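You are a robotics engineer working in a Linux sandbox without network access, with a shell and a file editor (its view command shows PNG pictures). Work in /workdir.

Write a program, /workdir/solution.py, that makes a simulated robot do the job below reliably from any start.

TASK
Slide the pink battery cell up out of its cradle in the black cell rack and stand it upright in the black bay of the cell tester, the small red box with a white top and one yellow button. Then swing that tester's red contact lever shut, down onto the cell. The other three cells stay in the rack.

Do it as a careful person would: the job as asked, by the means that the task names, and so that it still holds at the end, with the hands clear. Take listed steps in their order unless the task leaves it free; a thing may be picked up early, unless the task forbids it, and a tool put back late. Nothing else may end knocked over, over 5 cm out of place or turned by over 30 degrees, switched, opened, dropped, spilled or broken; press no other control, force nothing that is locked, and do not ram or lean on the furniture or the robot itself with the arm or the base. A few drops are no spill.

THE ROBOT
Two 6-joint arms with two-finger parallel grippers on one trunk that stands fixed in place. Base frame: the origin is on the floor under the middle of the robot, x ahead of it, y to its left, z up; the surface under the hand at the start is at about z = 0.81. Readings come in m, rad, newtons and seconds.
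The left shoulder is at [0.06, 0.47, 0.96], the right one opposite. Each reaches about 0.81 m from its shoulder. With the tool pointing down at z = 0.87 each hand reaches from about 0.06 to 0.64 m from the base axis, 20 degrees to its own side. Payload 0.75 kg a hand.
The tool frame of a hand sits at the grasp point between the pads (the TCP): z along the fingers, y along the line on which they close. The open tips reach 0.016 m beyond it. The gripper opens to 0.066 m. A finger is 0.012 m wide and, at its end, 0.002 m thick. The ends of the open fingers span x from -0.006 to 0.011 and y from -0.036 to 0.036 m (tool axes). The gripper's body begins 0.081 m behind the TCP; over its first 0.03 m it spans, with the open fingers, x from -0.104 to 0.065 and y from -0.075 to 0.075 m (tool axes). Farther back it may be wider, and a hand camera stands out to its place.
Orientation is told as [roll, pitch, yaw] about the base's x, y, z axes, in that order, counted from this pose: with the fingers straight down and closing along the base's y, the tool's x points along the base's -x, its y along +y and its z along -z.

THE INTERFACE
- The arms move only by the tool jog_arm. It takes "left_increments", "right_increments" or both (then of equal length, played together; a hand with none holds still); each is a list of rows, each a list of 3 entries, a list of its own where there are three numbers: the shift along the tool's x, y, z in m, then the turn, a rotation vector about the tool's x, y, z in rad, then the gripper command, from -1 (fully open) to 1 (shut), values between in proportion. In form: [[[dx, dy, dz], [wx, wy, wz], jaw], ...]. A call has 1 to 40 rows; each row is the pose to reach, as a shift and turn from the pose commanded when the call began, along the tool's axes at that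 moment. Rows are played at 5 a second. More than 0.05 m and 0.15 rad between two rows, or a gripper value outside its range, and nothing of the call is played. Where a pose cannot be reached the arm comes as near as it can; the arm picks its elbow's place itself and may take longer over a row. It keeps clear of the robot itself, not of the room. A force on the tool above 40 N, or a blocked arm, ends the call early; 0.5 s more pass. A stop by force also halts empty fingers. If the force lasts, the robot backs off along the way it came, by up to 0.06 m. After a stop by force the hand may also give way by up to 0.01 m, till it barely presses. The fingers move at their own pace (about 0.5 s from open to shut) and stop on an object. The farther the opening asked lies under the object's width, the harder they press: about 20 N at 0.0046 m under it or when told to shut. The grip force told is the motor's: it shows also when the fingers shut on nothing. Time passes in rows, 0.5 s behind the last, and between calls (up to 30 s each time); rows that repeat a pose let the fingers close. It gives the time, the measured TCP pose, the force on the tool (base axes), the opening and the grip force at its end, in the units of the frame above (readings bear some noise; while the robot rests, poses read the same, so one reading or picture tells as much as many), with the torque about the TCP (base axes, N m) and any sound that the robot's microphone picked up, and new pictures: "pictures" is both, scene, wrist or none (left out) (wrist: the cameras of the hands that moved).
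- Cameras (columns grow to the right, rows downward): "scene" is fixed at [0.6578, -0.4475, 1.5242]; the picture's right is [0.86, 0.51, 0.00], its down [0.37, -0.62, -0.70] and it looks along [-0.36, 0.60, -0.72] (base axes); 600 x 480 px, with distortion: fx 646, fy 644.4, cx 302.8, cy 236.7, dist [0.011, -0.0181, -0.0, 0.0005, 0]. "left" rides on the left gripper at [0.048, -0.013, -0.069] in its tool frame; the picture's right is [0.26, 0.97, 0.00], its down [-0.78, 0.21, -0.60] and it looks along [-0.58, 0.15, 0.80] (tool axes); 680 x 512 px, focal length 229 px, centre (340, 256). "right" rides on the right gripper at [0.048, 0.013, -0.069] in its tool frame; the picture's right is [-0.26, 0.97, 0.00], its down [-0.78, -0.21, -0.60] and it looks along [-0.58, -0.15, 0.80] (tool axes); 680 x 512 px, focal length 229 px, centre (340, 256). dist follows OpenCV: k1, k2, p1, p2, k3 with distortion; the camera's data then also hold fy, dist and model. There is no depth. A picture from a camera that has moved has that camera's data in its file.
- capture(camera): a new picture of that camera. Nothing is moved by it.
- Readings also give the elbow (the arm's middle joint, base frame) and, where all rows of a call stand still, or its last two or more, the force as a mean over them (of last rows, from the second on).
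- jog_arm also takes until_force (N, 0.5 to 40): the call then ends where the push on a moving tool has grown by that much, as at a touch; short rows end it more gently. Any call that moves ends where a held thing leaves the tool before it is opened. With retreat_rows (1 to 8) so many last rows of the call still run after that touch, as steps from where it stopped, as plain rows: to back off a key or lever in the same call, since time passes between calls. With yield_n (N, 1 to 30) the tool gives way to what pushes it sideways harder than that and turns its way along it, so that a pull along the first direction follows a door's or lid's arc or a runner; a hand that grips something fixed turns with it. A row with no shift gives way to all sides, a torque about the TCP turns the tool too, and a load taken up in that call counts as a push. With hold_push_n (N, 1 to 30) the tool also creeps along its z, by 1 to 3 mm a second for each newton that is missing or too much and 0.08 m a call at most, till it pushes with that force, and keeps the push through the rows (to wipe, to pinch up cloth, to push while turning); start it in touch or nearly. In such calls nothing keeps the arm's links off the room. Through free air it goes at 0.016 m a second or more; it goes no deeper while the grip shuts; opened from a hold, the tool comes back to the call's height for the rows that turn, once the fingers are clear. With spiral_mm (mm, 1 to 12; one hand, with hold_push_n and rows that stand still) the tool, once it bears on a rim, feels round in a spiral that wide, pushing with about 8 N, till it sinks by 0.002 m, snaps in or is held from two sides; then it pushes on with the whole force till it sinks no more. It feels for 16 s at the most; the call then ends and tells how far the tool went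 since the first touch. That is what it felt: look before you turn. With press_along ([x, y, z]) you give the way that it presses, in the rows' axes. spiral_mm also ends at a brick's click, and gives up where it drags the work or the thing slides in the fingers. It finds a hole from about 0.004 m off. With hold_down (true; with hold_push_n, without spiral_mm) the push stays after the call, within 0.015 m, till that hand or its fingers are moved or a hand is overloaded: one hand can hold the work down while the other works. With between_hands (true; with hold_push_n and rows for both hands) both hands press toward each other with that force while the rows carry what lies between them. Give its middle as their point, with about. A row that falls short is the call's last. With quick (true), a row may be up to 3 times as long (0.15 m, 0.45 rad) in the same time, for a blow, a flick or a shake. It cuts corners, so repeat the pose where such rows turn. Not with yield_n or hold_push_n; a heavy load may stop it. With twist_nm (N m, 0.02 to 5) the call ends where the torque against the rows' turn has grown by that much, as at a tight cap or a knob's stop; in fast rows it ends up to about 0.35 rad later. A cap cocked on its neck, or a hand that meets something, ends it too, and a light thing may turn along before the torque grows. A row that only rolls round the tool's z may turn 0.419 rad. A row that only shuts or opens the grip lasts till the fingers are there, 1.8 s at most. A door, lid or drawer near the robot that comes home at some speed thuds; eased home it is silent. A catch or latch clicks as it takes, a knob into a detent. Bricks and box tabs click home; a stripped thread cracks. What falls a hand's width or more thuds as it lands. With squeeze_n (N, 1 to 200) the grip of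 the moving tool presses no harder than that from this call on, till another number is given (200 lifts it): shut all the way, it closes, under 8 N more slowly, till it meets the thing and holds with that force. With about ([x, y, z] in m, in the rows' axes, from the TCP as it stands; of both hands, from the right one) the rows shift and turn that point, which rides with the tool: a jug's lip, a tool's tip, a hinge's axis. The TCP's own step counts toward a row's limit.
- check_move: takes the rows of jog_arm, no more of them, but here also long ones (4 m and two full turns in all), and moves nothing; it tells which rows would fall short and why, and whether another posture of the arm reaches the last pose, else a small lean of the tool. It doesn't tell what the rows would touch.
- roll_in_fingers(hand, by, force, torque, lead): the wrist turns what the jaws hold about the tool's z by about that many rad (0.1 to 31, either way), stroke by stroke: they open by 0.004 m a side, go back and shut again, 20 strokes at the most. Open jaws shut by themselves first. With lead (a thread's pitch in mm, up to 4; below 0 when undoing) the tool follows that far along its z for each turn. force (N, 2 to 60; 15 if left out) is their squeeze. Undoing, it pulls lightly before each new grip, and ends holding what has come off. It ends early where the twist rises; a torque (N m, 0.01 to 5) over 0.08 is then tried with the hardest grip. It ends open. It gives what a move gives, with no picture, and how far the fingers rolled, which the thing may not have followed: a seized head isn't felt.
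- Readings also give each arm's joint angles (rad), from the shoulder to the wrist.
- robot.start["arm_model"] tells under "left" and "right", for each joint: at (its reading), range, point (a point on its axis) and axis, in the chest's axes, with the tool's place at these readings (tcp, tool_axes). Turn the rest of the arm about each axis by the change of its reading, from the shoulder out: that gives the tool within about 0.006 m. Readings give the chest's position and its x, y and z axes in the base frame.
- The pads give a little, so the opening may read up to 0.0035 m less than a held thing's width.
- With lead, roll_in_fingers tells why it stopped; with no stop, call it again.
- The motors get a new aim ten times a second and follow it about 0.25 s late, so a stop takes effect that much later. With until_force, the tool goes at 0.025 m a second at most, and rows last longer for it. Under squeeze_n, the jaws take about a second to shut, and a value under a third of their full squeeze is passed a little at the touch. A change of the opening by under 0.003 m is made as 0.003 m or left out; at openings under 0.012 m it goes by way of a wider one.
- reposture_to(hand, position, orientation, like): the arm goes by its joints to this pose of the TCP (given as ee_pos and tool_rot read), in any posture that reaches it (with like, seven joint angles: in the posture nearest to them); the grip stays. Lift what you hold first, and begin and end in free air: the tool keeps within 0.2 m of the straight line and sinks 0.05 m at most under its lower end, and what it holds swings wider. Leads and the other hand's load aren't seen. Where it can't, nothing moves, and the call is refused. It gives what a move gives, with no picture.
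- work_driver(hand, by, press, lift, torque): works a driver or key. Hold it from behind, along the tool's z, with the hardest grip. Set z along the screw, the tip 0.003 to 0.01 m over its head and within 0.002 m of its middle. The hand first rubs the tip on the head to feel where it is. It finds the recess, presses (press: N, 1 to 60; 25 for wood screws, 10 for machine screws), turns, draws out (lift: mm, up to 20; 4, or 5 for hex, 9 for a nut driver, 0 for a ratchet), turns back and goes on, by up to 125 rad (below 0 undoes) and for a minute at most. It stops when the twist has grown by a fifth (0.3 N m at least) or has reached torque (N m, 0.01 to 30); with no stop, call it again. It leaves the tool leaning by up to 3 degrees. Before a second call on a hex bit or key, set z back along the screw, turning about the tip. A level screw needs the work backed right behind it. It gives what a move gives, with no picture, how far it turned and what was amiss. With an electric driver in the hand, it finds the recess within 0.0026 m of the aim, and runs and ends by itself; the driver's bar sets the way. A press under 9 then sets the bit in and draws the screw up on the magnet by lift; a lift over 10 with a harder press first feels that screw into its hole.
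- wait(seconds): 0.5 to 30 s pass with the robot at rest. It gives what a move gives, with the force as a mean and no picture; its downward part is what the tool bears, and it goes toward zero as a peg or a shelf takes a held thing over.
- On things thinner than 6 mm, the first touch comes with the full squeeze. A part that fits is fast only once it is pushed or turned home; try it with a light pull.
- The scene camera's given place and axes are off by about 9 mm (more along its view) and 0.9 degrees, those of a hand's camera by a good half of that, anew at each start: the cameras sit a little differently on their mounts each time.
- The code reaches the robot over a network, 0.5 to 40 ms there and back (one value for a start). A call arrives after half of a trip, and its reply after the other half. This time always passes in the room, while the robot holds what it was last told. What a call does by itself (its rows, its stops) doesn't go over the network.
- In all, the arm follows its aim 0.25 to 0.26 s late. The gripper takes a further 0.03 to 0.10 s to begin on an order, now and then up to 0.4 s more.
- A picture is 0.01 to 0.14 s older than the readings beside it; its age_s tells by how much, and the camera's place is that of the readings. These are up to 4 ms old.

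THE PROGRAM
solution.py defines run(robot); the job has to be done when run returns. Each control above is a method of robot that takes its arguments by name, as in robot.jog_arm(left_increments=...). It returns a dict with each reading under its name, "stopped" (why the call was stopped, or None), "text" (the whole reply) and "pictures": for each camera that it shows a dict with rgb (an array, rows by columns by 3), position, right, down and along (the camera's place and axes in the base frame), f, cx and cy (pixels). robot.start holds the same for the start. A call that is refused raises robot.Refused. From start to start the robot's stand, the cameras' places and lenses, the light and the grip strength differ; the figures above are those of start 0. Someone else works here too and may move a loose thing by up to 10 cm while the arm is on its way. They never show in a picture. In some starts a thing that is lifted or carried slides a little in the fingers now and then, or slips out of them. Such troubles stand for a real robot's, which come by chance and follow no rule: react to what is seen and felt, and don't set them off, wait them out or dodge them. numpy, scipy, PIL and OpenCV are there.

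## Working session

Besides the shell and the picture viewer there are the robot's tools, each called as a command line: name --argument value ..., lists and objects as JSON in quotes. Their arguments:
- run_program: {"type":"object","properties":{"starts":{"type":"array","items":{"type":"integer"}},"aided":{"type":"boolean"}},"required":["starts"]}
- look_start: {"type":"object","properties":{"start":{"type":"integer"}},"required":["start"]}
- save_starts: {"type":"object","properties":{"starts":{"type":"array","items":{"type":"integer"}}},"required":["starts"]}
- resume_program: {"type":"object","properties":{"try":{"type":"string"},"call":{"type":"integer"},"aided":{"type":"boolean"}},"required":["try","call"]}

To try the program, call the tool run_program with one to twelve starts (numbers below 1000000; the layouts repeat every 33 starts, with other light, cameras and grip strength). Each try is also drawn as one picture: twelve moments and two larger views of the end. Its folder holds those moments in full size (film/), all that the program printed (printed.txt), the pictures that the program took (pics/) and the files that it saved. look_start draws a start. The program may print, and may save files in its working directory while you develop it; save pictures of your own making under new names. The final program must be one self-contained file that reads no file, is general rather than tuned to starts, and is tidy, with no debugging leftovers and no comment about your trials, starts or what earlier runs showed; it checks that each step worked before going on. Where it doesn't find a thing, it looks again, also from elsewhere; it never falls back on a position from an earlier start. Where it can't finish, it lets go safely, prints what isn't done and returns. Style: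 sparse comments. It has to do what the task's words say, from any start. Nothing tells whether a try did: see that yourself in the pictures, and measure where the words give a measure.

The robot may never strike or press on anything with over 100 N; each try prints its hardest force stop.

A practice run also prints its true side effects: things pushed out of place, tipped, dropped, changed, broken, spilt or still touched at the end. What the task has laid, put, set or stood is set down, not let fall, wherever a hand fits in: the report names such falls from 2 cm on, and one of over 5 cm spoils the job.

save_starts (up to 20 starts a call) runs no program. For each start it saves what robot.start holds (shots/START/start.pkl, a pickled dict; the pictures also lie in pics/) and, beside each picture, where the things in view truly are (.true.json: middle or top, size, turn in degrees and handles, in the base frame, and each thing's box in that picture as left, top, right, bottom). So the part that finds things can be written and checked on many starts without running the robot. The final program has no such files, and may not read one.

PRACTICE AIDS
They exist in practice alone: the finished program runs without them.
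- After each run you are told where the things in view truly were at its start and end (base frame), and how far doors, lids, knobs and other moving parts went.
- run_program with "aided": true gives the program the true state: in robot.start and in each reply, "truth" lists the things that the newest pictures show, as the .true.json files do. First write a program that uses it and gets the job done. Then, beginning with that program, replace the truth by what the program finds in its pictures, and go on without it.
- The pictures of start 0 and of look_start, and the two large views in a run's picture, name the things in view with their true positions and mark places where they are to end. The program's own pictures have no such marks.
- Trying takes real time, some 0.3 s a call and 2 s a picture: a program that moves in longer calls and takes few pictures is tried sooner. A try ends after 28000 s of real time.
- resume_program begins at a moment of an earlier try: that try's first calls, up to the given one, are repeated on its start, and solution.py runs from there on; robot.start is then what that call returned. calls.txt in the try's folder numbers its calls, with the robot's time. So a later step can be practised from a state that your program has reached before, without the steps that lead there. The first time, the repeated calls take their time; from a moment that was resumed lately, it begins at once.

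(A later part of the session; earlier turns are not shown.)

run_program --starts '[43,28,29,45,46]' --aided true

```text
start 43: the program ran to its end; ended at 73 s after 56 calls; force stops 0; side effects: none; picture: runs/024_start43/film.png
truly, at the start (base frame, m): battery cell middle [0.522, 0.18, 0.849], turned -90.0 degrees; cell tester bay top [0.535, 0.028, 0.841], turned -90.0 degrees; cell tester bay contact lever middle [0.535, 0.059, 0.93], turned to 95.0 degrees (shut 0.0, open 95.0); clamp meter second range knob middle [0.525, -0.265, 0.854], turned to 0.0 degrees (shut 0.0, open 150.0); cell tester test button middle [0.54, -0.032, 0.843], slid to -0.0 (shut 0.0, open 0.003); clamp meter middle [0.526, -0.267, 0.827], turned -168.0 degrees; cell tester middle [0.57, 0.0, 0.862], turned -90.0 degrees; second clamp meter jaw trigger middle [0.56, -0.311, 0.827], turned to -0.0 degrees (shut 0.0, open 28.0); battery cell middle [0.522, 0.134, 0.849], turned -90.0 degrees; battery cell middle [0.522, 0.226, 0.849], turned -90.0 degrees; second power console direct current switch middle [0.695, -0.19, 0.91], turned to -7.0 degrees (shut -7.0, open 7.0); second desk right drawer middle [0.482, -0.24, 0.691], slid to 0.0 (shut 0.0, open 0.32); second power console direct voltage knob middle [0.691, -0.29, 0.93], turned to 0.0 degrees (shut 0.0, open 240.0); cell rack middle [0.55, 0.18, 0.823], turned -90.0 degrees; battery cell middle [0.578, 0.226, 0.849], turned -90.0 degrees
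truly, at the end (base frame, m): battery cell middle [0.534, 0.028, 0.873], turned -86.0 degrees; cell tester bay top [0.535, 0.028, 0.841], turned -90.0 degrees; cell tester bay contact lever middle [0.534, 0.035, 0.911], turned to 0.9 degrees (shut 0.0, open 95.0); clamp meter second range knob middle [0.525, -0.265, 0.854], turned to 0.0 degrees (shut 0.0, open 150.0); battery cell middle [0.522, 0.226, 0.849], turned -90.0 degrees; clamp meter middle [0.526, -0.267, 0.827], turned -168.0 degrees; second clamp meter jaw trigger middle [0.56, -0.311, 0.827], turned to -0.0 degrees (shut 0.0, open 28.0); battery cell middle [0.578, 0.226, 0.849], turned -90.0 degrees; battery cell middle [0.522, 0.134, 0.849], turned -90.0 degrees; cell rack middle [0.55, 0.18, 0.823], turned -90.0 degrees; second power console direct voltage knob middle [0.691, -0.29, 0.93], turned to 0.0 degrees (shut 0.0, open 240.0); second power console voltage knob middle [0.691, 0.32, 0.925], turned to -0.0 degrees (shut 0.0, open 228.0); second desk right drawer middle [0.482, -0.24, 0.691], slid to 0.0 (shut 0.0, open 0.32); second power console start button middle [0.695, 0.512, 0.89], slid to -0.0 (shut 0.0, open 0.003)
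truly, parts that move: cell tester bay contact lever turns from 0 (shut) to 95 (open) degrees: 95 at the start, 0.6 to 95 on the way, 0.9 at the end; clamp meter second range knob turns from 0 (shut) to 150 (open) degrees: 0 at the start, 0 to 0 on the way, 0 at the end; cell tester test button slides from 0 (shut) to 3 (open) mm: -0 at the start, -0 to -0 on the way, -0 at the end; second clamp meter jaw trigger turns from 0 (shut) to 28 (open) degrees: -0 at the start, -0 to -0 on the way, -0 at the end; second power console direct current switch turns from -7 (shut) to 7 (open) degrees: -7 at the start, -7 to -7 on the way, -7 at the end; second desk right drawer slides from 0 (shut) to 320 (open) mm: 0 at the start, 0 to 0 on the way, 0 at the end; second power console direct voltage knob turns from 0 (shut) to 240 (open) degrees: 0 at the start, 0 to 0 on the way, 0 at the end; second power console voltage knob turns from 0 (shut) to 228 (open) degrees: -0 at the start, -0 to -0 on the way, -0 at the end
Done: the pink cell stands in the bay and the lever is shut.

start 28: the program ran to its end; ended at 70 s after 52 calls; force stops 0; side effects: none; picture: runs/024_start28/film.png
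truly, at the start (base frame, m): battery cell middle [0.522, 0.13, 0.849], turned -90.0 degrees; cell tester bay top [0.535, -0.022, 0.841], turned -90.0 degrees; cell tester bay contact lever middle [0.535, 0.009, 0.93], turned to 95.0 degrees (shut 0.0, open 95.0); battery cell middle [0.522, 0.084, 0.849], turned -90.0 degrees; battery cell middle [0.522, 0.176, 0.849], turned -90.0 degrees; cell tester test button middle [0.54, -0.082, 0.843], slid to -0.0 (shut 0.0, open 0.003); cell rack middle [0.55, 0.13, 0.823], turned -90.0 degrees; battery cell middle [0.578, 0.176, 0.849], turned -90.0 degrees; cell tester middle [0.57, -0.05, 0.862], turned -90.0 degrees; clamp meter second range knob middle [0.525, -0.315, 0.854], turned to 0.0 degrees (shut 0.0, open 150.0); clamp meter middle [0.526, -0.317, 0.827], turned -168.0 degrees; second clamp meter jaw trigger middle [0.56, -0.361, 0.827], turned to -0.0 degrees (shut 0.0, open 28.0); second power console voltage knob middle [0.691, 0.27, 0.925], turned to -0.0 degrees (shut 0.0, open 228.0); second power console direct current switch middle [0.695, -0.24, 0.91], turned to -7.0 degrees (shut -7.0, open 7.0); second desk right drawer middle [0.482, -0.29, 0.691], slid to 0.0 (shut 0.0, open 0.32); second desk left drawer middle [0.482, 0.31, 0.691], slid to 0.0 (shut 0.0, open 0.32)
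truly, at the end (base frame, m): battery cell middle [0.534, -0.022, 0.873], turned -94.0 degrees; cell tester bay top [0.535, -0.022, 0.841], turned -90.0 degrees; cell tester bay contact lever middle [0.535, -0.015, 0.91], turned to 0.7 degrees (shut 0.0, open 95.0); clamp meter second range knob middle [0.525, -0.315, 0.854], turned to 0.0 degrees (shut 0.0, open 150.0); clamp meter middle [0.526, -0.317, 0.827], turned -168.0 degrees; second clamp meter jaw trigger middle [0.56, -0.361, 0.827], turned to -0.0 degrees (shut 0.0, open 28.0); battery cell middle [0.522, 0.176, 0.849], turned -90.0 degrees; second power console direct voltage knob middle [0.691, -0.34, 0.93], turned to 0.0 degrees (shut 0.0, open 240.0); battery cell middle [0.578, 0.176, 0.849], turned -90.0 degrees; second power console voltage knob middle [0.691, 0.27, 0.925], turned to -0.0 degrees (shut 0.0, open 228.0); battery cell middle [0.522, 0.084, 0.849], turned -90.0 degrees; second desk right drawer middle [0.482, -0.29, 0.691], slid to 0.0 (shut 0.0, open 0.32); cell rack middle [0.55, 0.13, 0.823], turned -90.0 degrees; second power console direct current switch middle [0.695, -0.24, 0.91], turned to -7.0 degrees (shut -7.0, open 7.0); cell tester test button middle [0.54, -0.082, 0.843], slid to -0.0 (shut 0.0, open 0.003)
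truly, parts that move: cell tester bay contact lever turns from 0 (shut) to 95 (open) degrees: 95 at the start, 0.7 to 95 on the way, 0.7 at the end; cell tester test button slides from 0 (shut) to 3 (open) mm: -0 at the start, -0 to -0 on the way, -0 at the end; clamp meter second range knob turns from 0 (shut) to 150 (open) degrees: 0 at the start, 0 to 0 on the way, 0 at the end; second clamp meter jaw trigger turns from 0 (shut) to 28 (open) degrees: -0 at the start, -0 to -0 on the way, -0 at the end; second power console voltage knob turns from 0 (shut) to 228 (open) degrees: -0 at the start, -0 to -0 on the way, -0 at the end; second power console direct current switch turns from -7 (shut) to 7 (open) degrees: -7 at the start, -7 to -7 on the way, -7 at the end; second desk right drawer slides from 0 (shut) to 320 (open) mm: 0 at the start, 0 to 0 on the way, 0 at the end; second desk left drawer slides from 0 (shut) to 320 (open) mm: 0 at the start, 0 to 0 on the way, 0 at the end
Done: the pink cell stands in the bay and the lever is shut.

start 29: the program ran to its end; ended at 85 s after 63 calls; force stops 0; side effects: none; picture: runs/024_start29/film.png
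truly, at the start (base frame, m): battery cell middle [0.522, 0.13, 0.849], turned -90.0 degrees; cell tester bay top [0.535, -0.022, 0.841], turned -90.0 degrees; cell tester bay contact lever middle [0.535, 0.009, 0.93], turned to 95.0 degrees (shut 0.0, open 95.0); battery cell middle [0.522, 0.176, 0.849], turned -90.0 degrees; cell tester test button middle [0.54, -0.082, 0.843], slid to -0.0 (shut 0.0, open 0.003); battery cell middle [0.522, 0.084, 0.849], turned -90.0 degrees; battery cell middle [0.578, 0.176, 0.849], turned -90.0 degrees; cell rack middle [0.55, 0.13, 0.823], turned -90.0 degrees; cell tester middle [0.57, -0.05, 0.862], turned -90.0 degrees; clamp meter second range knob middle [0.525, -0.315, 0.854], turned to 0.0 degrees (shut 0.0, open 150.0); clamp meter middle [0.526, -0.317, 0.827], turned -168.0 degrees; second clamp meter jaw trigger middle [0.56, -0.361, 0.827], turned to -0.0 degrees (shut 0.0, open 28.0); second power console direct current switch middle [0.695, -0.24, 0.91], turned to -7.0 degrees (shut -7.0, open 7.0); second power console voltage knob middle [0.691, 0.27, 0.925], turned to -0.0 degrees (shut 0.0, open 228.0); second desk left drawer middle [0.482, 0.31, 0.691], slid to 0.0 (shut 0.0, open 0.32); second desk right drawer middle [0.482, -0.29, 0.691], slid to 0.0 (shut 0.0, open 0.32)
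truly, at the end (base frame, m): battery cell middle [0.536, -0.02, 0.873], turned -102.0 degrees; cell tester bay top [0.535, -0.02, 0.841], turned -91.0 degrees; cell tester bay contact lever middle [0.535, -0.013, 0.911], turned to 0.9 degrees (shut 0.0, open 95.0); clamp meter second range knob middle [0.525, -0.315, 0.854], turned to 0.0 degrees (shut 0.0, open 150.0); clamp meter middle [0.526, -0.317, 0.827], turned -168.0 degrees; second clamp meter jaw trigger middle [0.56, -0.361, 0.827], turned to -0.0 degrees (shut 0.0, open 28.0); battery cell middle [0.522, 0.176, 0.849], turned -90.0 degrees; battery cell middle [0.578, 0.176, 0.849], turned -90.0 degrees; second power console direct voltage knob middle [0.691, -0.34, 0.93], turned to 0.0 degrees (shut 0.0, open 240.0); second power console voltage knob middle [0.691, 0.27, 0.925], turned to -0.0 degrees (shut 0.0, open 228.0); second desk right drawer middle [0.482, -0.29, 0.691], slid to 0.0 (shut 0.0, open 0.32); battery cell middle [0.522, 0.084, 0.849], turned -90.0 degrees; cell rack middle [0.55, 0.13, 0.823], turned -90.0 degrees; second power console direct current switch middle [0.695, -0.24, 0.91], turned to -7.0 degrees (shut -7.0, open 7.0); cell tester test button middle [0.539, -0.08, 0.843], slid to -0.0 (shut 0.0, open 0.003)
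truly, parts that move: cell tester bay contact lever turns from 0 (shut) to 95 (open) degrees: 95 at the start, 0.4 to 95 on the way, 0.9 at the end; cell tester test button slides from 0 (shut) to 3 (open) mm: -0 at the start, -0 to -0 on the way, -0 at the end; clamp meter second range knob turns from 0 (shut) to 150 (open) degrees: 0 at the start, 0 to 0 on the way, 0 at the end; second clamp meter jaw trigger turns from 0 (shut) to 28 (open) degrees: -0 at the start, -0 to -0 on the way, -0 at the end; second power console direct current switch turns from -7 (shut) to 7 (open) degrees: -7 at the start, -7 to -7 on the way, -7 at the end; second power console voltage knob turns from 0 (shut) to 228 (open) degrees: -0 at the start, -0 to -0 on the way, -0 at the end; second desk left drawer slides from 0 (shut) to 320 (open) mm: 0 at the start, 0 to 0 on the way, 0 at the end; second desk right drawer slides from 0 (shut) to 320 (open) mm: 0 at the start, 0 to 0 on the way, 0 at the end
! the cell tester is not where it was
 Done: the pink cell stands in the bay and the lever is shut.

start 45: the program ran to its end; ended at 74 s after 59 calls; force stops 0; side effects: none; picture: runs/024_start45/film.png
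truly, at the start (base frame, m): battery cell middle [0.522, 0.08, 0.849], turned -90.0 degrees; cell tester bay top [0.535, -0.072, 0.841], turned -90.0 degrees; cell tester bay contact lever middle [0.535, -0.041, 0.93], turned to 95.0 degrees (shut 0.0, open 95.0); battery cell middle [0.522, 0.126, 0.849], turned -90.0 degrees; cell tester test button middle [0.54, -0.132, 0.843], slid to -0.0 (shut 0.0, open 0.003); clamp meter second range knob middle [0.525, -0.365, 0.854], turned to 0.0 degrees (shut 0.0, open 150.0); clamp meter middle [0.526, -0.367, 0.827], turned -168.0 degrees; battery cell middle [0.522, 0.034, 0.849], turned -90.0 degrees; battery cell middle [0.578, 0.126, 0.849], turned -90.0 degrees; cell tester middle [0.57, -0.1, 0.862], turned -90.0 degrees; cell rack middle [0.55, 0.08, 0.823], turned -90.0 degrees; second clamp meter jaw trigger middle [0.56, -0.411, 0.827], turned to -0.0 degrees (shut 0.0, open 28.0); second power console direct current switch middle [0.695, -0.29, 0.91], turned to -7.0 degrees (shut -7.0, open 7.0); second power console direct voltage knob middle [0.691, -0.39, 0.93], turned to 0.0 degrees (shut 0.0, open 240.0); second power console voltage knob middle [0.691, 0.22, 0.925], turned to -0.0 degrees (shut 0.0, open 228.0); second desk right drawer middle [0.482, -0.34, 0.691], slid to 0.0 (shut 0.0, open 0.32)
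truly, at the end (base frame, m): battery cell middle [0.535, -0.071, 0.873], turned -98.0 degrees; cell tester bay top [0.535, -0.072, 0.841], turned -90.0 degrees; cell tester bay contact lever middle [0.535, -0.065, 0.91], turned to 0.7 degrees (shut 0.0, open 95.0); clamp meter second range knob middle [0.525, -0.365, 0.854], turned to 0.0 degrees (shut 0.0, open 150.0); clamp meter middle [0.526, -0.367, 0.827], turned -168.0 degrees; second clamp meter jaw trigger middle [0.56, -0.411, 0.827], turned to -0.0 degrees (shut 0.0, open 28.0); battery cell middle [0.522, 0.126, 0.849], turned -90.0 degrees; second power console direct voltage knob middle [0.691, -0.39, 0.93], turned to 0.0 degrees (shut 0.0, open 240.0); cell tester test button middle [0.54, -0.132, 0.843], slid to -0.0 (shut 0.0, open 0.003); second desk right drawer middle [0.482, -0.34, 0.691], slid to 0.0 (shut 0.0, open 0.32); second power console start button middle [0.695, 0.412, 0.89], slid to -0.0 (shut 0.0, open 0.003); battery cell middle [0.578, 0.126, 0.849], turned -90.0 degrees; second power console stop button middle [0.695, 0.47, 0.89], slid to -0.0 (shut 0.0, open 0.003); second desk left drawer middle [0.482, 0.26, 0.691], slid to 0.0 (shut 0.0, open 0.32); second power console voltage knob middle [0.691, 0.22, 0.925], turned to -0.0 degrees (shut 0.0, open 228.0)
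truly, parts that move: cell tester bay contact lever turns from 0 (shut) to 95 (open) degrees: 95 at the start, 0.5 to 95 on the way, 0.7 at the end; cell tester test button slides from 0 (shut) to 3 (open) mm: -0 at the start, -0 to -0 on the way, -0 at the end; clamp meter second range knob turns from 0 (shut) to 150 (open) degrees: 0 at the start, 0 to 0 on the way, 0 at the end; second clamp meter jaw trigger turns from 0 (shut) to 28 (open) degrees: -0 at the start, -0 to -0 on the way, -0 at the end; second power console direct current switch turns from -7 (shut) to 7 (open) degrees: -7 at the start, -7 to -7 on the way, -7 at the end; second power console direct voltage knob turns from 0 (shut) to 240 (open) degrees: 0 at the start, 0 to 0 on the way, 0 at the end; second power console voltage knob turns from 0 (shut) to 228 (open) degrees: -0 at the start, -0 to -0 on the way, -0 at the end; second desk right drawer slides from 0 (shut) to 320 (open) mm: 0 at the start, 0 to 0 on the way, 0 at the end
Done: the pink cell stands in the bay and the lever is shut.

start 46: the program ran to its end; ended at 72 s after 58 calls; force stops 0; side effects: none; picture: runs/024_start46/film.png
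truly, at the start (base frame, m): battery cell middle [0.522, 0.18, 0.849], turned -90.0 degrees; cell tester bay top [0.535, 0.028, 0.841], turned -90.0 degrees; cell tester bay contact lever middle [0.535, 0.059, 0.93], turned to 95.0 degrees (shut 0.0, open 95.0); cell tester test button middle [0.54, -0.032, 0.843], slid to -0.0 (shut 0.0, open 0.003); clamp meter second range knob middle [0.525, -0.265, 0.854], turned to 0.0 degrees (shut 0.0, open 150.0); clamp meter middle [0.526, -0.267, 0.827], turned -168.0 degrees; battery cell middle [0.522, 0.134, 0.849], turned -90.0 degrees; battery cell middle [0.522, 0.226, 0.849], turned -90.0 degrees; cell tester middle [0.57, 0.0, 0.862], turned -90.0 degrees; second clamp meter jaw trigger middle [0.56, -0.311, 0.827], turned to -0.0 degrees (shut 0.0, open 28.0); cell rack middle [0.55, 0.18, 0.823], turned -90.0 degrees; battery cell middle [0.578, 0.226, 0.849], turned -90.0 degrees; second power console direct current switch middle [0.695, -0.19, 0.91], turned to -7.0 degrees (shut -7.0, open 7.0); second desk right drawer middle [0.482, -0.24, 0.691], slid to 0.0 (shut 0.0, open 0.32); second power console direct voltage knob middle [0.691, -0.29, 0.93], turned to 0.0 degrees (shut 0.0, open 240.0)
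truly, at the end (base frame, m): battery cell middle [0.534, 0.029, 0.873], turned -83.0 degrees; cell tester bay top [0.535, 0.028, 0.841], turned -90.0 degrees; cell tester bay contact lever middle [0.535, 0.035, 0.911], turned to 0.8 degrees (shut 0.0, open 95.0); clamp meter second range knob middle [0.525, -0.265, 0.854], turned to 0.0 degrees (shut 0.0, open 150.0); battery cell middle [0.522, 0.226, 0.849], turned -90.0 degrees; clamp meter middle [0.526, -0.267, 0.827], turned -168.0 degrees; second clamp meter jaw trigger middle [0.56, -0.311, 0.827], turned to -0.0 degrees (shut 0.0, open 28.0); battery cell middle [0.578, 0.226, 0.849], turned -90.0 degrees; battery cell middle [0.522, 0.134, 0.849], turned -90.0 degrees; cell rack middle [0.55, 0.179, 0.823], turned -90.0 degrees; second power console voltage knob middle [0.691, 0.32, 0.925], turned to -0.0 degrees (shut 0.0, open 228.0); second power console direct voltage knob middle [0.691, -0.29, 0.93], turned to 0.0 degrees (shut 0.0, open 240.0); second desk left drawer middle [0.482, 0.36, 0.691], slid to 0.0 (shut 0.0, open 0.32); second desk right drawer middle [0.482, -0.24, 0.691], slid to 0.0 (shut 0.0, open 0.32); second power console start button middle [0.695, 0.512, 0.89], slid to -0.0 (shut 0.0, open 0.003); second logic module gate knob middle [0.73, 0.312, 1.23], turned to -0.0 degrees (shut 0.0, open 100.0)
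truly, parts that move: cell tester bay contact lever turns from 0 (shut) to 95 (open) degrees: 95 at the start, 0.8 to 95 on the way, 0.8 at the end; cell tester test button slides from 0 (shut) to 3 (open) mm: -0 at the start, -0 to -0 on the way, -0 at the end; clamp meter second range knob turns from 0 (shut) to 150 (open) degrees: 0 at the start, 0 to 0 on the way, 0 at the end; second clamp meter jaw trigger turns from 0 (shut) to 28 (open) degrees: -0 at the start, -0 to -0 on the way, -0 at the end; second power console direct current switch turns from -7 (shut) to 7 (open) degrees: -7 at the start, -7 to -7 on the way, -7 at the end; second desk right drawer slides from 0 (shut) to 320 (open) mm: 0 at the start, 0 to 0 on the way, 0 at the end; second power console direct voltage knob turns from 0 (shut) to 240 (open) degrees: 0 at the start, 0 to 0 on the way, 0 at the end; second power console voltage knob turns from 0 (shut) to 228 (open) degrees: -0 at the start, -0 to -0 on the way, -0 at the end
Done: the pink cell stands in the bay and the lever is shut.
```

```bash
cd /workdir; cat build.sh; wc -l dev/*.py; cat dev/p1_vision.py
```

```text
cd /workdir && cat dev/p1_vision.py dev/p2_arm.py dev/p3_job.py $( [ "$1" = final ] || echo dev/log.py ) $( [ "$1" = test ] && echo dev/testbed.py ) > solution.py && python3 -c "import ast;ast.parse(open('solution.py').read())"
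    38 dev/ba.py
    23 dev/e1.py
    34 dev/e2.py
    74 dev/e3.py
    19 dev/e4.py
    13 dev/ends.py
    30 dev/h1.py
    25 dev/h2.py
    33 dev/h3.py
    42 dev/h4.py
    35 dev/h5.py
    35 dev/h6.py
    26 dev/ik.py
    15 dev/j1.py
    33 dev/j2.py
    24 dev/j3.py
    17 dev/j4.py
    17 dev/j5.py
    20 dev/j6.py
    37 dev/j7.py
    43 dev/lib0.py
    89 dev/log.py
    56 dev/model.py
   536 dev/p1_vision.py
   176 dev/p2_arm.py
   459 dev/p3_job.py
    12 dev/plan1.py
    16 dev/res.py
    16 dev/sheet.py
    31 dev/show.py
    31 dev/t1.py
    10 dev/t10.py
    13 dev/t11.py
    50 dev/t2.py
    49 dev/t3.py
    27 dev/t4.py
    24 dev/t5.py
    14 dev/t6.py
    13 dev/t7.py
    21 dev/t8.py
    18 dev/t9.py
    24 dev/testbed.py
    10 dev/testbed_bias.py
    24 dev/testbed_drift.py
    21 dev/testbed_drop.py
    23 dev/testbed_move.py
    19 dev/tr.py
    22 dev/v1.py
   193 dev/vis.py
    20 dev/x1.py
     8 dev/x2.py
  2658 total
"""Move the pink cell from the rack into the tester's bay, then shut the contact lever on it.

Things are modelled as convex solids whose outlines are fitted to the pictures. A fit from a hand
camera places the thing relative to that hand, which cancels the error of the arm's readings.
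"""
import functools

import cv2
import numpy as np
from numpy.linalg import inv, norm
from scipy.spatial import ConvexHull
from scipy.spatial.transform import Rotation

DESK, CONSOLE = 0.81, 0.66
UP, FLAT = np.array([0., 0., 1.]), np.array([1., 1., 0.])

# Sizes in m. The tester's and the rack's frames lie on the desk, the cell's at its foot.
CELL_RADIUS, CELL_LENGTH, BEVEL, CAP_RADIUS = 0.00918, 0.0645, 0.0012, 0.0075
BAY, BAY_RIM = np.array([-0.035, 0.028, 0.031]), 0.053
BUTTON = np.array([-0.03, -0.032, 0.037])
PIVOT, LEVER_LENGTH, LEVER_BACK = np.array([-0.035, 0.056, 0.099]), 0.0436, 0.0035
SEATS = [np.array([x, y, 0.0065]) for x in (-0.028, 0.028) for y in (-0.046, 0., 0.046)]
CRADLE_RIM = 0.027

BLACK, WHITE, STEEL, GLASS = (25, 25, 27), (240, 240, 228), (130, 130, 130), (190, 215, 195)
PINK, YELLOW, RED, GREY = (200, 105, 160), (240, 205, 20), (170, 35, 35), (170, 172, 178)


class Failed(Exception):
    """A step did not work."""


class Lost(Failed):
    """Trying again will not help."""


# ---------------------------------------------------------------- geometry

def turn(rotvec):
    return Rotation.from_rotvec(rotvec).as_matrix()


def rotvec(R):
    return Rotation.from_matrix(R).as_rotvec()


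def pose(R=np.eye(3), p=(0, 0, 0)):
    T = np.eye(4)
    T[:3, :3], T[:3, 3] = R, p
    return T


def shift(p):
    return pose(p=p)


def apply(T, P):
    return P @ T[:3, :3].T + T[:3, 3]


def angle_between(a, b):
    return np.degrees(np.arctan2(norm(np.cross(a, b)), np.dot(a, b)))


def hand_axes(heading, pitch):
    """Tool axes with the fingers raised by pitch from straight down, toward heading (degrees)."""
    return Rotation.from_euler('yz', [-pitch, heading], degrees=True).as_matrix() @ np.diag([-1., 1., -1.])


def box(x0, x1, y0, y1, z0, z1):
    return np.array([[x, y, z] for x in (x0, x1) for y in (y0, y1) for z in (z0, z1)])


def block(x, y, z0, z1):
    return box(-x, x, -y, y, z0, z1)


def perimeter(x, y, z):
    along = np.linspace(-1, 1, int(max(x, y) / .002))
    return np.array([p for t in along for side in (-1, 1) for p in ([t * x, side * y, z], [side * x, t * y, z])])


def lathe(*profile, n=32):
    a = np.arange(n) * 2 * np.pi / n
    return np.vstack([np.c_[r * np.cos(a), r * np.sin(a), np.full(n, z)] for r, z in profile])


# ---------------------------------------------------------------- models

class Solid:
    """Convex part. Higher layers cover lower ones; without a colour it only hides what is behind."""

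    def __init__(self, points, colour, layer, traced=True):
        self.points, self.colour, self.layer = points, colour, layer
        self.traced = traced and colour is not None


def cell_solid(foot=(0, 0, 0), colour=PINK, start=BEVEL):
    return Solid(lathe((CELL_RADIUS, start), (CELL_RADIUS, CELL_LENGTH - BEVEL)) + foot, colour, 4)


def seated_cell(foot, rim, colour=PINK):
    sunk = rim - foot[2]
    return [cell_solid(foot, colour, sunk + .003), Solid(lathe((.0105, sunk - .004), (.0105, sunk + .005)) + foot, None, 4.1)]


def tester_model():
    post = np.vstack([block(.0043, .0034, .029, .094), block(.0052, .0025, .029, .094)])
    return [Solid(np.vstack([block(.0685, .057, .004, .0275), block(.0655, .06, .004, .0275)]), RED, 0, traced=False),
            Solid(block(.07, .06, .0287, .029), WHITE, 1),
            Solid(box(.0255, .0545, -.0432, .0432, .029, .0315), BLACK, 2),
            Solid(box(.0288, .0512, -.0399, .0399, .0314, .0315), GLASS, 3),
            Solid(lathe((.0124, .029), (.0124, .0323)) + BUTTON * FLAT, STEEL, 3),
            Solid(lathe((.009, .0323), (.009, .0375), (.008, .0385)) + BUTTON * FLAT, YELLOW, 4),
            Solid(block(.01385, .0139, .029, .05285) + BAY * FLAT, BLACK, 4),
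            Solid(post + PIVOT * FLAT, BLACK, 4),
            Solid(block(.0085, .005, -.007, .005) + PIVOT, None, 5),
            *(Solid(lathe((.0018, .029), (.0018, .0295), n=12) + [x, y, 0], STEEL, 2)
              for x in (-.0643, .0643) for y in (-.0539, .0539))]


def lever_frame(angle):
    return pose(turn([-np.radians(angle), 0, 0]), PIVOT)


def lever_solid(angle):
    return Solid(apply(lever_frame(angle), box(-.005, .005, -LEVER_LENGTH, -.005, -.0007, LEVER_BACK)), RED, 4)


def rack_model(cells):
    """cells: colour by seat number."""
    plate = np.vstack([block(.0497, .0697, .0019, .0031), block(.0487, .0687, .0004, .0039)])
    solids = [Solid(plate, BLACK, 0)] + [Solid(block(.0138, .0138, .004, .0267) + s * FLAT, BLACK, 1) for s in SEATS]
    for seat, colour in cells.items():
        solids += seated_cell(SEATS[seat], CRADLE_RIM, colour)
    return solids


def finger_model(opening):
    tip = box(-.0009, .009, .0001, .0017, .016, .016)
    waist = box(-.0135, .0163, .0035, .0175, -.02, -.02)
    root = np.vstack([box(-.014, .017, .002, .018, -.018, -.018), box(-.022, .027, .004, .028, -.046, -.046),
                      box(-.022, .02, .005, .03, -.062, -.062)])
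    solids = []
    for side in (-1, 1):
        solids += [Solid((np.vstack([tip, waist]) + [0, opening / 2, 0]) * [1, side, 1], BLACK, 8),
                   Solid((root + [0, opening / 2, 0]) * [1, side, 1], None, 9)]
    return solids


# ---------------------------------------------------------------- fitting outlines

class View:
    """A picture with its camera. T is the camera's pose; hidden marks pixels that show other things."""

    def __init__(self, picture, from_hand=False):
        self.from_hand = from_hand
        self.rgb = np.ascontiguousarray(picture['rgb'], np.float32)
        self.size = np.array(self.rgb.shape[1::-1])
        self.f = np.array([picture['f'], picture.get('fy', picture['f'])])
        self.centre = np.array([picture['cx'], picture['cy']]) - .5
        self.dist = np.array(picture.get('dist', np.zeros(5)), float)
        axes = Rotation.from_matrix(np.c_[picture['right'], picture['down'], picture['along']])
        self.T = pose(axes.as_matrix(), picture['position'])
        self.hidden = np.zeros(self.rgb.shape[:2], bool)
        self.blurred = {}

    def project(self, T, points):
        P = apply(inv(self.T) @ T, points)
        q = P[..., :2] / np.maximum(P[..., 2:], 1e-3)
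        r2 = np.minimum((q * q).sum(-1, keepdims=True), 1)
        return q * (1 + self.dist[0] * r2 + self.dist[1] * r2 * r2) * self.f + self.centre

    def depth(self, T, points):
        return apply(inv(self.T) @ T, points)[..., 2]

    def on_level(self, pixel, z):
        ray = self.T[:3, :3] @ np.r_[(pixel - self.centre) / self.f, 1]
        return self.T[:3, 3] + ray * (z - self.T[2, 3]) / min(ray[2], -1e-3)

    def colours(self, pixels, blur=0):
        if blur and blur not in self.blurred:
            self.blurred[blur] = cv2.GaussianBlur(self.rgb, (0, 0), blur)
        image, mode = (self.blurred[blur], cv2.INTER_NEAREST) if blur else (self.rgb, cv2.INTER_CUBIC)
        u, v = np.moveaxis(np.float32(pixels), -1, 0)
        return cv2.remap(image, np.ascontiguousarray(u), np.ascontiguousarray(v), mode, borderMode=cv2.BORDER_REPLICATE)

    def lookup(self, image, pixels):
        u, v = np.clip(np.round(pixels).astype(int), 0, self.size - 1).T
        return image[v, u]

    def draw(self, solids, T):
        """Which solid each pixel shows, the corners of each one's outline, and the drawing order."""
        eye = (inv(T) @ self.T)[:2, 3]
        order = sorted(range(len(solids)), key=lambda i: (solids[i].layer, -norm(solids[i].points[:, :2].mean(0) - eye)))
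        label = np.full(self.hidden.shape, -1, np.int32)
        corners = {}
        for i in order:
            points = solids[i].points[self.depth(T, solids[i].points) > .004]
            if len(points) > 3:
                pixels = self.project(T, points)
                hull = cv2.convexHull(np.float32(pixels), returnPoints=False).ravel()
                cv2.fillConvexPoly(label, np.int32(np.round(pixels[hull] * 16)), i, shift=4)
                corners[i] = points[hull]
        return label, corners, np.argsort(order)

    def hide(self, solids, T, margin=4):
        covered = np.uint8(self.draw(solids, T)[0] >= 0)
        self.hidden = self.hidden | (cv2.dilate(covered, np.ones((2 * margin + 1,) * 2, np.uint8)) > 0)

    def mask(self, hues, saturation):
        """Pixels of that colour, with the colour cast taken out."""
        cast = np.median(self.rgb[self.rgb.min(2) > np.percentile(self.rgb.min(2), 70) - 1], 0)
        hsv = cv2.cvtColor(np.float32(cv2.GaussianBlur(self.rgb, (0, 0), .7) / cast), cv2.COLOR_RGB2HSV)
        mask = (hsv[..., 0] > hues[0]) & (hsv[..., 0] < hues[1]) & (hsv[..., 1] > saturation) & (hsv[..., 2] > .2)
        return cv2.morphologyEx(np.uint8(mask), cv2.MORPH_OPEN, np.ones((2, 2), np.uint8))

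    def pink(self):
        return self.mask((302, 348), .2)


def colour_step(inner, outer):
    """Change of colour from outside to inside an outline. Against an unknown ground only hue is relied on."""
    inner = np.array(inner, float)
    if outer is None:
        outer = np.full(3, inner.mean()) if np.ptp(inner) > 60 else GREY
    return inner - outer


def outline(view, solids, T, gap=3.):
    """Visible outline samples: points, pixels, outward normals, expected colour steps; None if too few."""
    label, corners, rank = view.draw(solids, T)
    found = []
    for i, V in corners.items():
        if not solids[i].traced:
            continue
        pixels, depth = view.project(T, V), view.depth(T, V)
        sides = np.roll(pixels, -1, 0) - pixels
        length = norm(sides, axis=1) + 1e-9
        start = np.cumsum(length) - length
        s = np.arange(gap / 2, min(length.sum(), 6000), gap)
        a = np.searchsorted(start, s, 'right') - 1
        b = (a + 1) % len(V)
        t = (s - start[a]) / length[a]
        t = (t * depth[a] / (t * depth[a] + (1 - t) * depth[b]))[:, None]
        X = V[a] * (1 - t) + V[b] * t
        x = view.project(T, X)
        n = sides[a, ::-1] * [1, -1] / length[a, None]
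        n *= np.sign(((x - pixels.mean(0)) * n).sum(1))[:, None]
        behind = view.lookup(label, x + 2.7 * n)
        ok = (x > 5).all(1) & (x < view.size - 6).all(1) & ~view.lookup(view.hidden, x)
        ok &= (view.lookup(label, x - 1.7 * n) == i) & (view.lookup(label, x + 1.6 * n) == behind)
        for j in np.unique(behind[ok]):
            if j >= 0 and (rank[j] >= rank[i] or solids[j].colour in (None, solids[i].colour)):
                continue
            use = ok & (behind == j)
            step = colour_step(solids[i].colour, solids[j].colour if j >= 0 else None)
            found.append(np.c_[X[use], x[use], n[use], np.tile(step, (use.sum(), 1))])
    return np.split(np.vstack(found), [3, 5, 7], 1) if sum(map(len, found)) >= 12 else None


def find_edges(view, x, n, step, reach):
    """For each sample the nearest clear edge along its normal, and how far it is to be trusted."""
    s = np.arange(-reach - 1.5, reach + 1.6, .5)
    line = x[:, None] + s[:, None] * n[:, None]
    profile = sum(view.colours(line + k * n[:, None, ::-1] * [-1, 1]) for k in (-1, 0, 1)) / 3
    change, s = profile[:, :-4] - profile[:, 4:], s[2:-2]
    g = norm(change, axis=2)
    g *= (change * step[:, None]).sum(2) > -.3 * g * norm(step, axis=1)[:, None]
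    peak = (g[:, 1:-1] >= g[:, :-2]) & (g[:, 1:-1] > g[:, 2:])
    merit = peak * np.sqrt(g[:, 1:-1]) * np.exp(-.5 * (s[1:-1] / reach) ** 2)
    k = merit.argmax(1) + 1
    before, top, after = (g[np.arange(len(x)), k + d] for d in (-1, 0, 1))
    offset = s[k] + np.clip(.25 * (before - after) / np.minimum(before - 2 * top + after, -1e-6), -.5, .5)
    return x + offset[:, None] * n, np.clip((top - 8) / 30, 0, 1) * (merit.max(1) > 0)


def refine(view, solids, T, prior, doubt, reaches=(6, 4, 3, 2, 2)):
    """Pose that puts the outline on the edges, and the share of the outline that then lies on one.

    doubt: how far the pose may lie from prior, as three shifts and three turns in the model's axes.
    """
    stiffness = 1 / np.square(doubt)
    share = 0
    for reach in reaches:
        samples = outline(view, solids, T, 3 if len(solids) > 1 else 1.5)
        if samples is None:
            return T, 0
        X, x, n, step = samples
        edges, trust = find_edges(view, x, n, step, reach)
        for i in range(4):
            miss = ((view.project(T, X) - edges) * n).sum(1)
            moved = [view.project(T @ pose(turn(d[3:]), d[:3]), X) for d in np.eye(6) * 1e-5]
            J = (((moved - edges) * n).sum(2) - miss).T / 1e-5
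            scale = max(.4, reach / (2 + 1.5 * i))
            w = trust / (1 + (miss / scale) ** 2) ** 2 / (2 * scale) ** 2
            D = inv(prior) @ T
            pull = stiffness * np.r_[D[:3, 3], rotvec(D[:3, :3])]
            d = -np.linalg.solve(J.T @ (J * w[:, None]) + np.diag(stiffness), J.T @ (w * miss) + pull)
            T = T @ pose(turn(d[3:]), d[:3])
        share = np.sum((np.abs(miss) < .8) & (trust > .15)) / max(len(miss), 70)
    return T, share


def match(view, samples, T, moves, width):
    """How well the colours on both sides of the outline agree, for each move (shift, turn) of the model."""
    X, _, n, step = (a[::max(1, len(a) // 150)] for a in samples)
    middle = samples[0].mean(0)
    x = view.project(T, (X - middle) @ turn(moves[:, 3:]).transpose(0, 2, 1) + middle + moves[:, None, :3])
    change = view.colours(x - width * n, width / 2) - view.colours(x + width * n, width / 2)
    return np.clip(1.5 * (change * step).sum(2) / (step * step).sum(1), -1, 1).mean(1)


def search(view, solids, T, doubt):
    """Random search round T that narrows down on the best matches."""
    samples = outline(view, solids, T)
    if samples is None:
        return T
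    rng = np.random.default_rng(0)
    pixels = max(doubt[:3]) * view.f[0] / np.median(view.depth(T, samples[0]))
    best = np.zeros((1, 6))
    for part, count in ((1, 1500), (.4, 800), (.2, 800), (.1, 500)):
        spread = np.multiply(doubt, [part] * 3 + [max(part, .3)] * 3)
        moves = np.vstack([best, best[rng.integers(len(best), size=count)] + rng.normal(size=(count, 6)) * spread])
        score = match(view, samples, T, moves, int(np.clip(pixels * part * .4, 2, 9)))
        best = moves[np.argsort(-score)[:int(40 * part) + 4]]
    middle = samples[0].mean(0)
    return T @ pose(turn(best[0, 3:]), middle + best[0, :3]) @ shift(-middle)


def fit(view, solids, guess, doubt):
    """The better of a fit from the guess and, unless that is plainly right, one from a search round it."""
    best = refine(view, solids, guess, guess, doubt)
    if best[1] < .8:
        best = max(best, refine(view, solids, search(view, solids, guess, doubt), guess, doubt), key=lambda f: f[1])
    return best


# ---------------------------------------------------------------- finding things

FOUND = .6
ROUGH = [.01, .01, .01, .04, .04, .06]
FLIP = np.diag([1., -1., -1., 1.])


def patches(mask):
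    _, label, stats, _ = cv2.connectedComponentsWithStats(mask)
    ranked = 1 + np.argsort(-stats[1:, cv2.CC_STAT_AREA])
    return [np.argwhere(label == i)[:, ::-1] for i in ranked[:40] if stats[i, cv2.CC_STAT_AREA] >= 12]


def locate(view, mask, area, variants, doubt=ROUGH):
    """Look for a model on the desk round the mask's patches of about that area.

    variants: (solids, the patch's place in them). Gives the pose, the fit's share and the variant's number.
    """
    trials = []
    moves = np.array([[x, y, 0, 0, 0, 0] for x in np.linspace(-.008, .008, 5) for y in np.linspace(-.008, .008, 5)])
    for patch in patches(mask):
        for number, (solids, place) in enumerate(variants):
            spot = view.on_level(patch.mean(0), DESK + place[2])
            scale = view.f[0] / view.depth(np.eye(4), spot)
            if not (.25 < spot[0] < CONSOLE + .02 and abs(spot[1]) < .7 and .15 < len(patch) / (area * scale ** 2) < 2.5):
                continue
            for heading in np.radians(np.arange(0, 360, 12)):
                T = pose(turn(heading * UP), spot) @ shift(-place)
                samples = outline(view, solids, T, gap=4)
                if samples is not None:
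                    score = match(view, samples, T, moves, int(np.clip(.005 * scale, 2, 9)))
                    trials.append((score.max(), T @ shift(moves[score.argmax(), :3]), number))
    trials.sort(key=lambda t: -t[0])
    fits = [(*fit(view, variants[number][0], T, doubt), number) for _, T, number in trials[:4]]
    return max(fits, key=lambda f: f[1], default=(None, 0, 0))


def pink_along(view, cell, heights):
    """Whether the side of the cell that faces the camera is pink at these heights."""
    eye = (inv(cell) @ view.T)[:3, 3] * FLAT
    lines = [turn(a * UP) @ eye / norm(eye) * CELL_RADIUS + heights[:, None] * UP for a in np.linspace(-.6, .6, 5)]
    return sum(view.lookup(view.pink, view.project(cell, line)) for line in lines) >= 2


def stands_at(view, cell):
    return pink_along(view, cell, np.linspace(.028, .058, 20)).mean() > .7


def slide_of(view, cell):
    """How far along its axis the cell lies from that pose, going by its top; None if it is not there."""
    heights = np.arange(0, CELL_LENGTH + .025, .0003)
    pink = heights[pink_along(view, cell, heights)]
    return pink.max() - CELL_LENGTH if len(pink) > 30 else None


def cell_near(view, cell):
    """The cell's pose as the mean of fits from several tilts, since one fit may catch on a highlight."""
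    middle, fits = shift(CELL_LENGTH / 2 * UP), []
    for tilt in np.radians(np.arange(-24, 25, 6)):
        T = cell @ middle @ pose(turn([0, tilt, 0])) @ inv(middle)
        T = T @ shift((slide_of(view, T) or 0) * UP)
        fits.append(refine(view, [cell_solid()], T, T, [.003, .001, .002, .02, .08, .001]))
    poses, shares = map(np.array, zip(*fits))
    if shares.max() > FOUND:
        mean = np.average(poses, 0, shares ** 8)
        return pose(Rotation.from_matrix(mean[:3, :3]).as_matrix(), mean[:3, 3])


class Thing:
    T = solids = None
    exact = False

    def place(self, T, view):
        self.T, self.exact = T, view.from_hand

    def follow(self, view):
        """Fit it anew. Gives how far it is from where it was thought to be, inf if it is not in view."""
        before = self.T
        T, share = fit(view, self.solids, before, ROUGH)
        if share > FOUND:
            self.place(T, view)
        elif not self.find(view):
            return np.inf
        return norm(self.T[:3, 3] - before[:3, 3])


class Tester(Thing):
    name, solids = 'cell tester', tester_model()

    def find(self, view):
        T, share, _ = locate(view, view.mask((38, 68), .45), 3e-4, [(self.solids, BUTTON)])
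        if share > FOUND:
            self.place(T, view)
        return share > FOUND

    @property
    def mouth(self):
        return self.T @ shift(BAY * FLAT + BAY_RIM * UP)

    def holds_cell(self, view):
        return stands_at(view, self.T @ shift(BAY))

    def lever_angle(self, view):
        """Degrees from shut, or None if the lever is not seen."""
        scores = []
        for angle in range(-8, 102):
            samples = outline(view, [lever_solid(angle)], self.T, gap=2)
            if samples is not None:
                scores.append((match(view, samples, self.T, np.zeros((1, 6)), 2)[0], angle))
        score, angle = max(scores, default=(0, 0))
        return angle if score > .3 else None

    def obstacles(self):
        post = [block(.0052, .0034, z, z) + PIVOT for z in np.arange(-.07, 0, .005)]
        hinge = [block(.0085, .005, z, z) + PIVOT for z in np.arange(-.008, .008, .004)]
        lever = [box(-.005, .005, -.0034, .0075, z, z) + PIVOT for z in np.arange(0, .046, .004)]
        body = [perimeter(.07, .06, .029), perimeter(.014, .014, BAY_RIM - .008) + BAY * FLAT, lathe((.01, 0), n=12) + BUTTON]
        return apply(self.T, np.vstack(post + hinge + lever + body))


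class Rack(Thing):
    name = 'rack with the pink cell'

    def find(self, view):
        # The rack looks the same from both sides, so one row of seats covers all cases.
        variants = [(rack_model({seat: PINK}), SEATS[seat] + .042 * UP) for seat in range(3)]
        T, share, seat = locate(view, view.pink, 7e-4, variants)
        if share <= FOUND or not stands_at(view, T @ shift(SEATS[seat])):
            return False
        self.place(T, view)
        self.seat, self.others = seat, {}
        for seat in set(range(len(SEATS))) - {self.seat}:
            side = view.project(self.T, SEATS[seat] + np.linspace(.04, .056, 9)[:, None] * UP)
            colour = tuple(np.median(view.colours(side[None])[0], 0).tolist())
            samples = outline(view, [cell_solid(SEATS[seat], colour, .03)], self.T) if np.ptp(colour) > 60 else None
            if samples is not None and match(view, samples, self.T, np.zeros((1, 6)), 2)[0] > .4:
                self.others[seat] = colour
        self.solids = rack_model({self.seat: PINK, **self.others})
        return True

    @property
    def cell(self):
        return self.T @ shift(SEATS[self.seat])

    @property
    def mouth(self):
        return self.T @ shift(SEATS[self.seat] * FLAT + CRADLE_RIM * UP)

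    def obstacles(self):
        cell = lathe(*((CELL_RADIUS, z) for z in np.linspace(.02, CELL_LENGTH, 8)), n=12)
        cradles = [perimeter(.014, .014, CRADLE_RIM - .005) + seat * FLAT for seat in SEATS]
        return apply(self.T, np.vstack([cell + SEATS[seat] for seat in self.others] + cradles))


class LooseCell(Thing):
    """The pink cell out of any holder. Its frame lies at its middle."""
    name, solids = 'pink cell', [cell_solid(-CELL_LENGTH / 2 * UP)]

    def find(self, view):
        fits = []
        for tilt in np.radians([90, 65, 40, 0]):
            rest = pose(turn([0, tilt, 0]))
            points = apply(rest, self.solids[0].points)
            middles = [(ground - points[:, 2].min()) * UP for ground in (0, CRADLE_RIM)]
            variants = [([Solid(points + middle, PINK, 4)], middle) for middle in middles]
            T, share, number = locate(view, view.pink, 1.2e-3, variants, [.01, .01, .01, .04, .06, .1])
            if share > FOUND:
                fits.append((share + .15 * (tilt > 1.5), T @ shift(middles[number]) @ rest))
        if fits:
            T = max(fits, key=lambda f: f[0])[1]
            self.place(T @ FLIP if self.T is not None and self.T[:3, 2] @ T[:3, 2] < 0 else T, view)
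        return bool(fits)

    def orient(self, view):
        """Point the frame at the top, whose cap is not pink like the foot. Tells whether an end showed."""
        if (inv(self.T) @ view.T)[2, 3] < 0:
            self.T = self.T @ FLIP
        eye = (inv(self.T) @ view.T)[:3, 3] - CELL_LENGTH / 2 * UP
        near = eye * FLAT / norm(eye * FLAT)
        u, v = np.mgrid[-.013:.013:21j, -.013:.013:21j].reshape(2, -1, 1)
        faces = u * np.cross(near, UP) + v * near + np.linspace(.02, .05, 41)[:, None, None] * UP
        pixels = view.project(self.T, faces)
        red, green, blue = np.moveaxis(view.colours(pixels), -1, 0)
        pinkness = 1 - 2 * (green + 10) / (red + blue + 20)
        foot = np.hypot(u, np.minimum(v, 0)) < CELL_RADIUS
        top = foot & (np.hypot(u, v) > CAP_RADIUS)
        as_foot, as_top = np.corrcoef(np.c_[foot, top].T, pinkness)[:2, 2:].max(1)
        print('end', view.n, round(angle_between(eye, UP)), round(as_foot, 2), round(as_top, 2))
        if angle_between(eye, UP) > 64 or view.lookup(view.hidden, pixels[20]).any() or max(as_foot, as_top) < .6:
            return False
        if as_foot - as_top > .21:
            self.T = self.T @ FLIP
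        return not .12 < as_foot - as_top <= .21

    @property
    def cell(self):
        return self.T @ shift(-CELL_LENGTH / 2 * UP)
```

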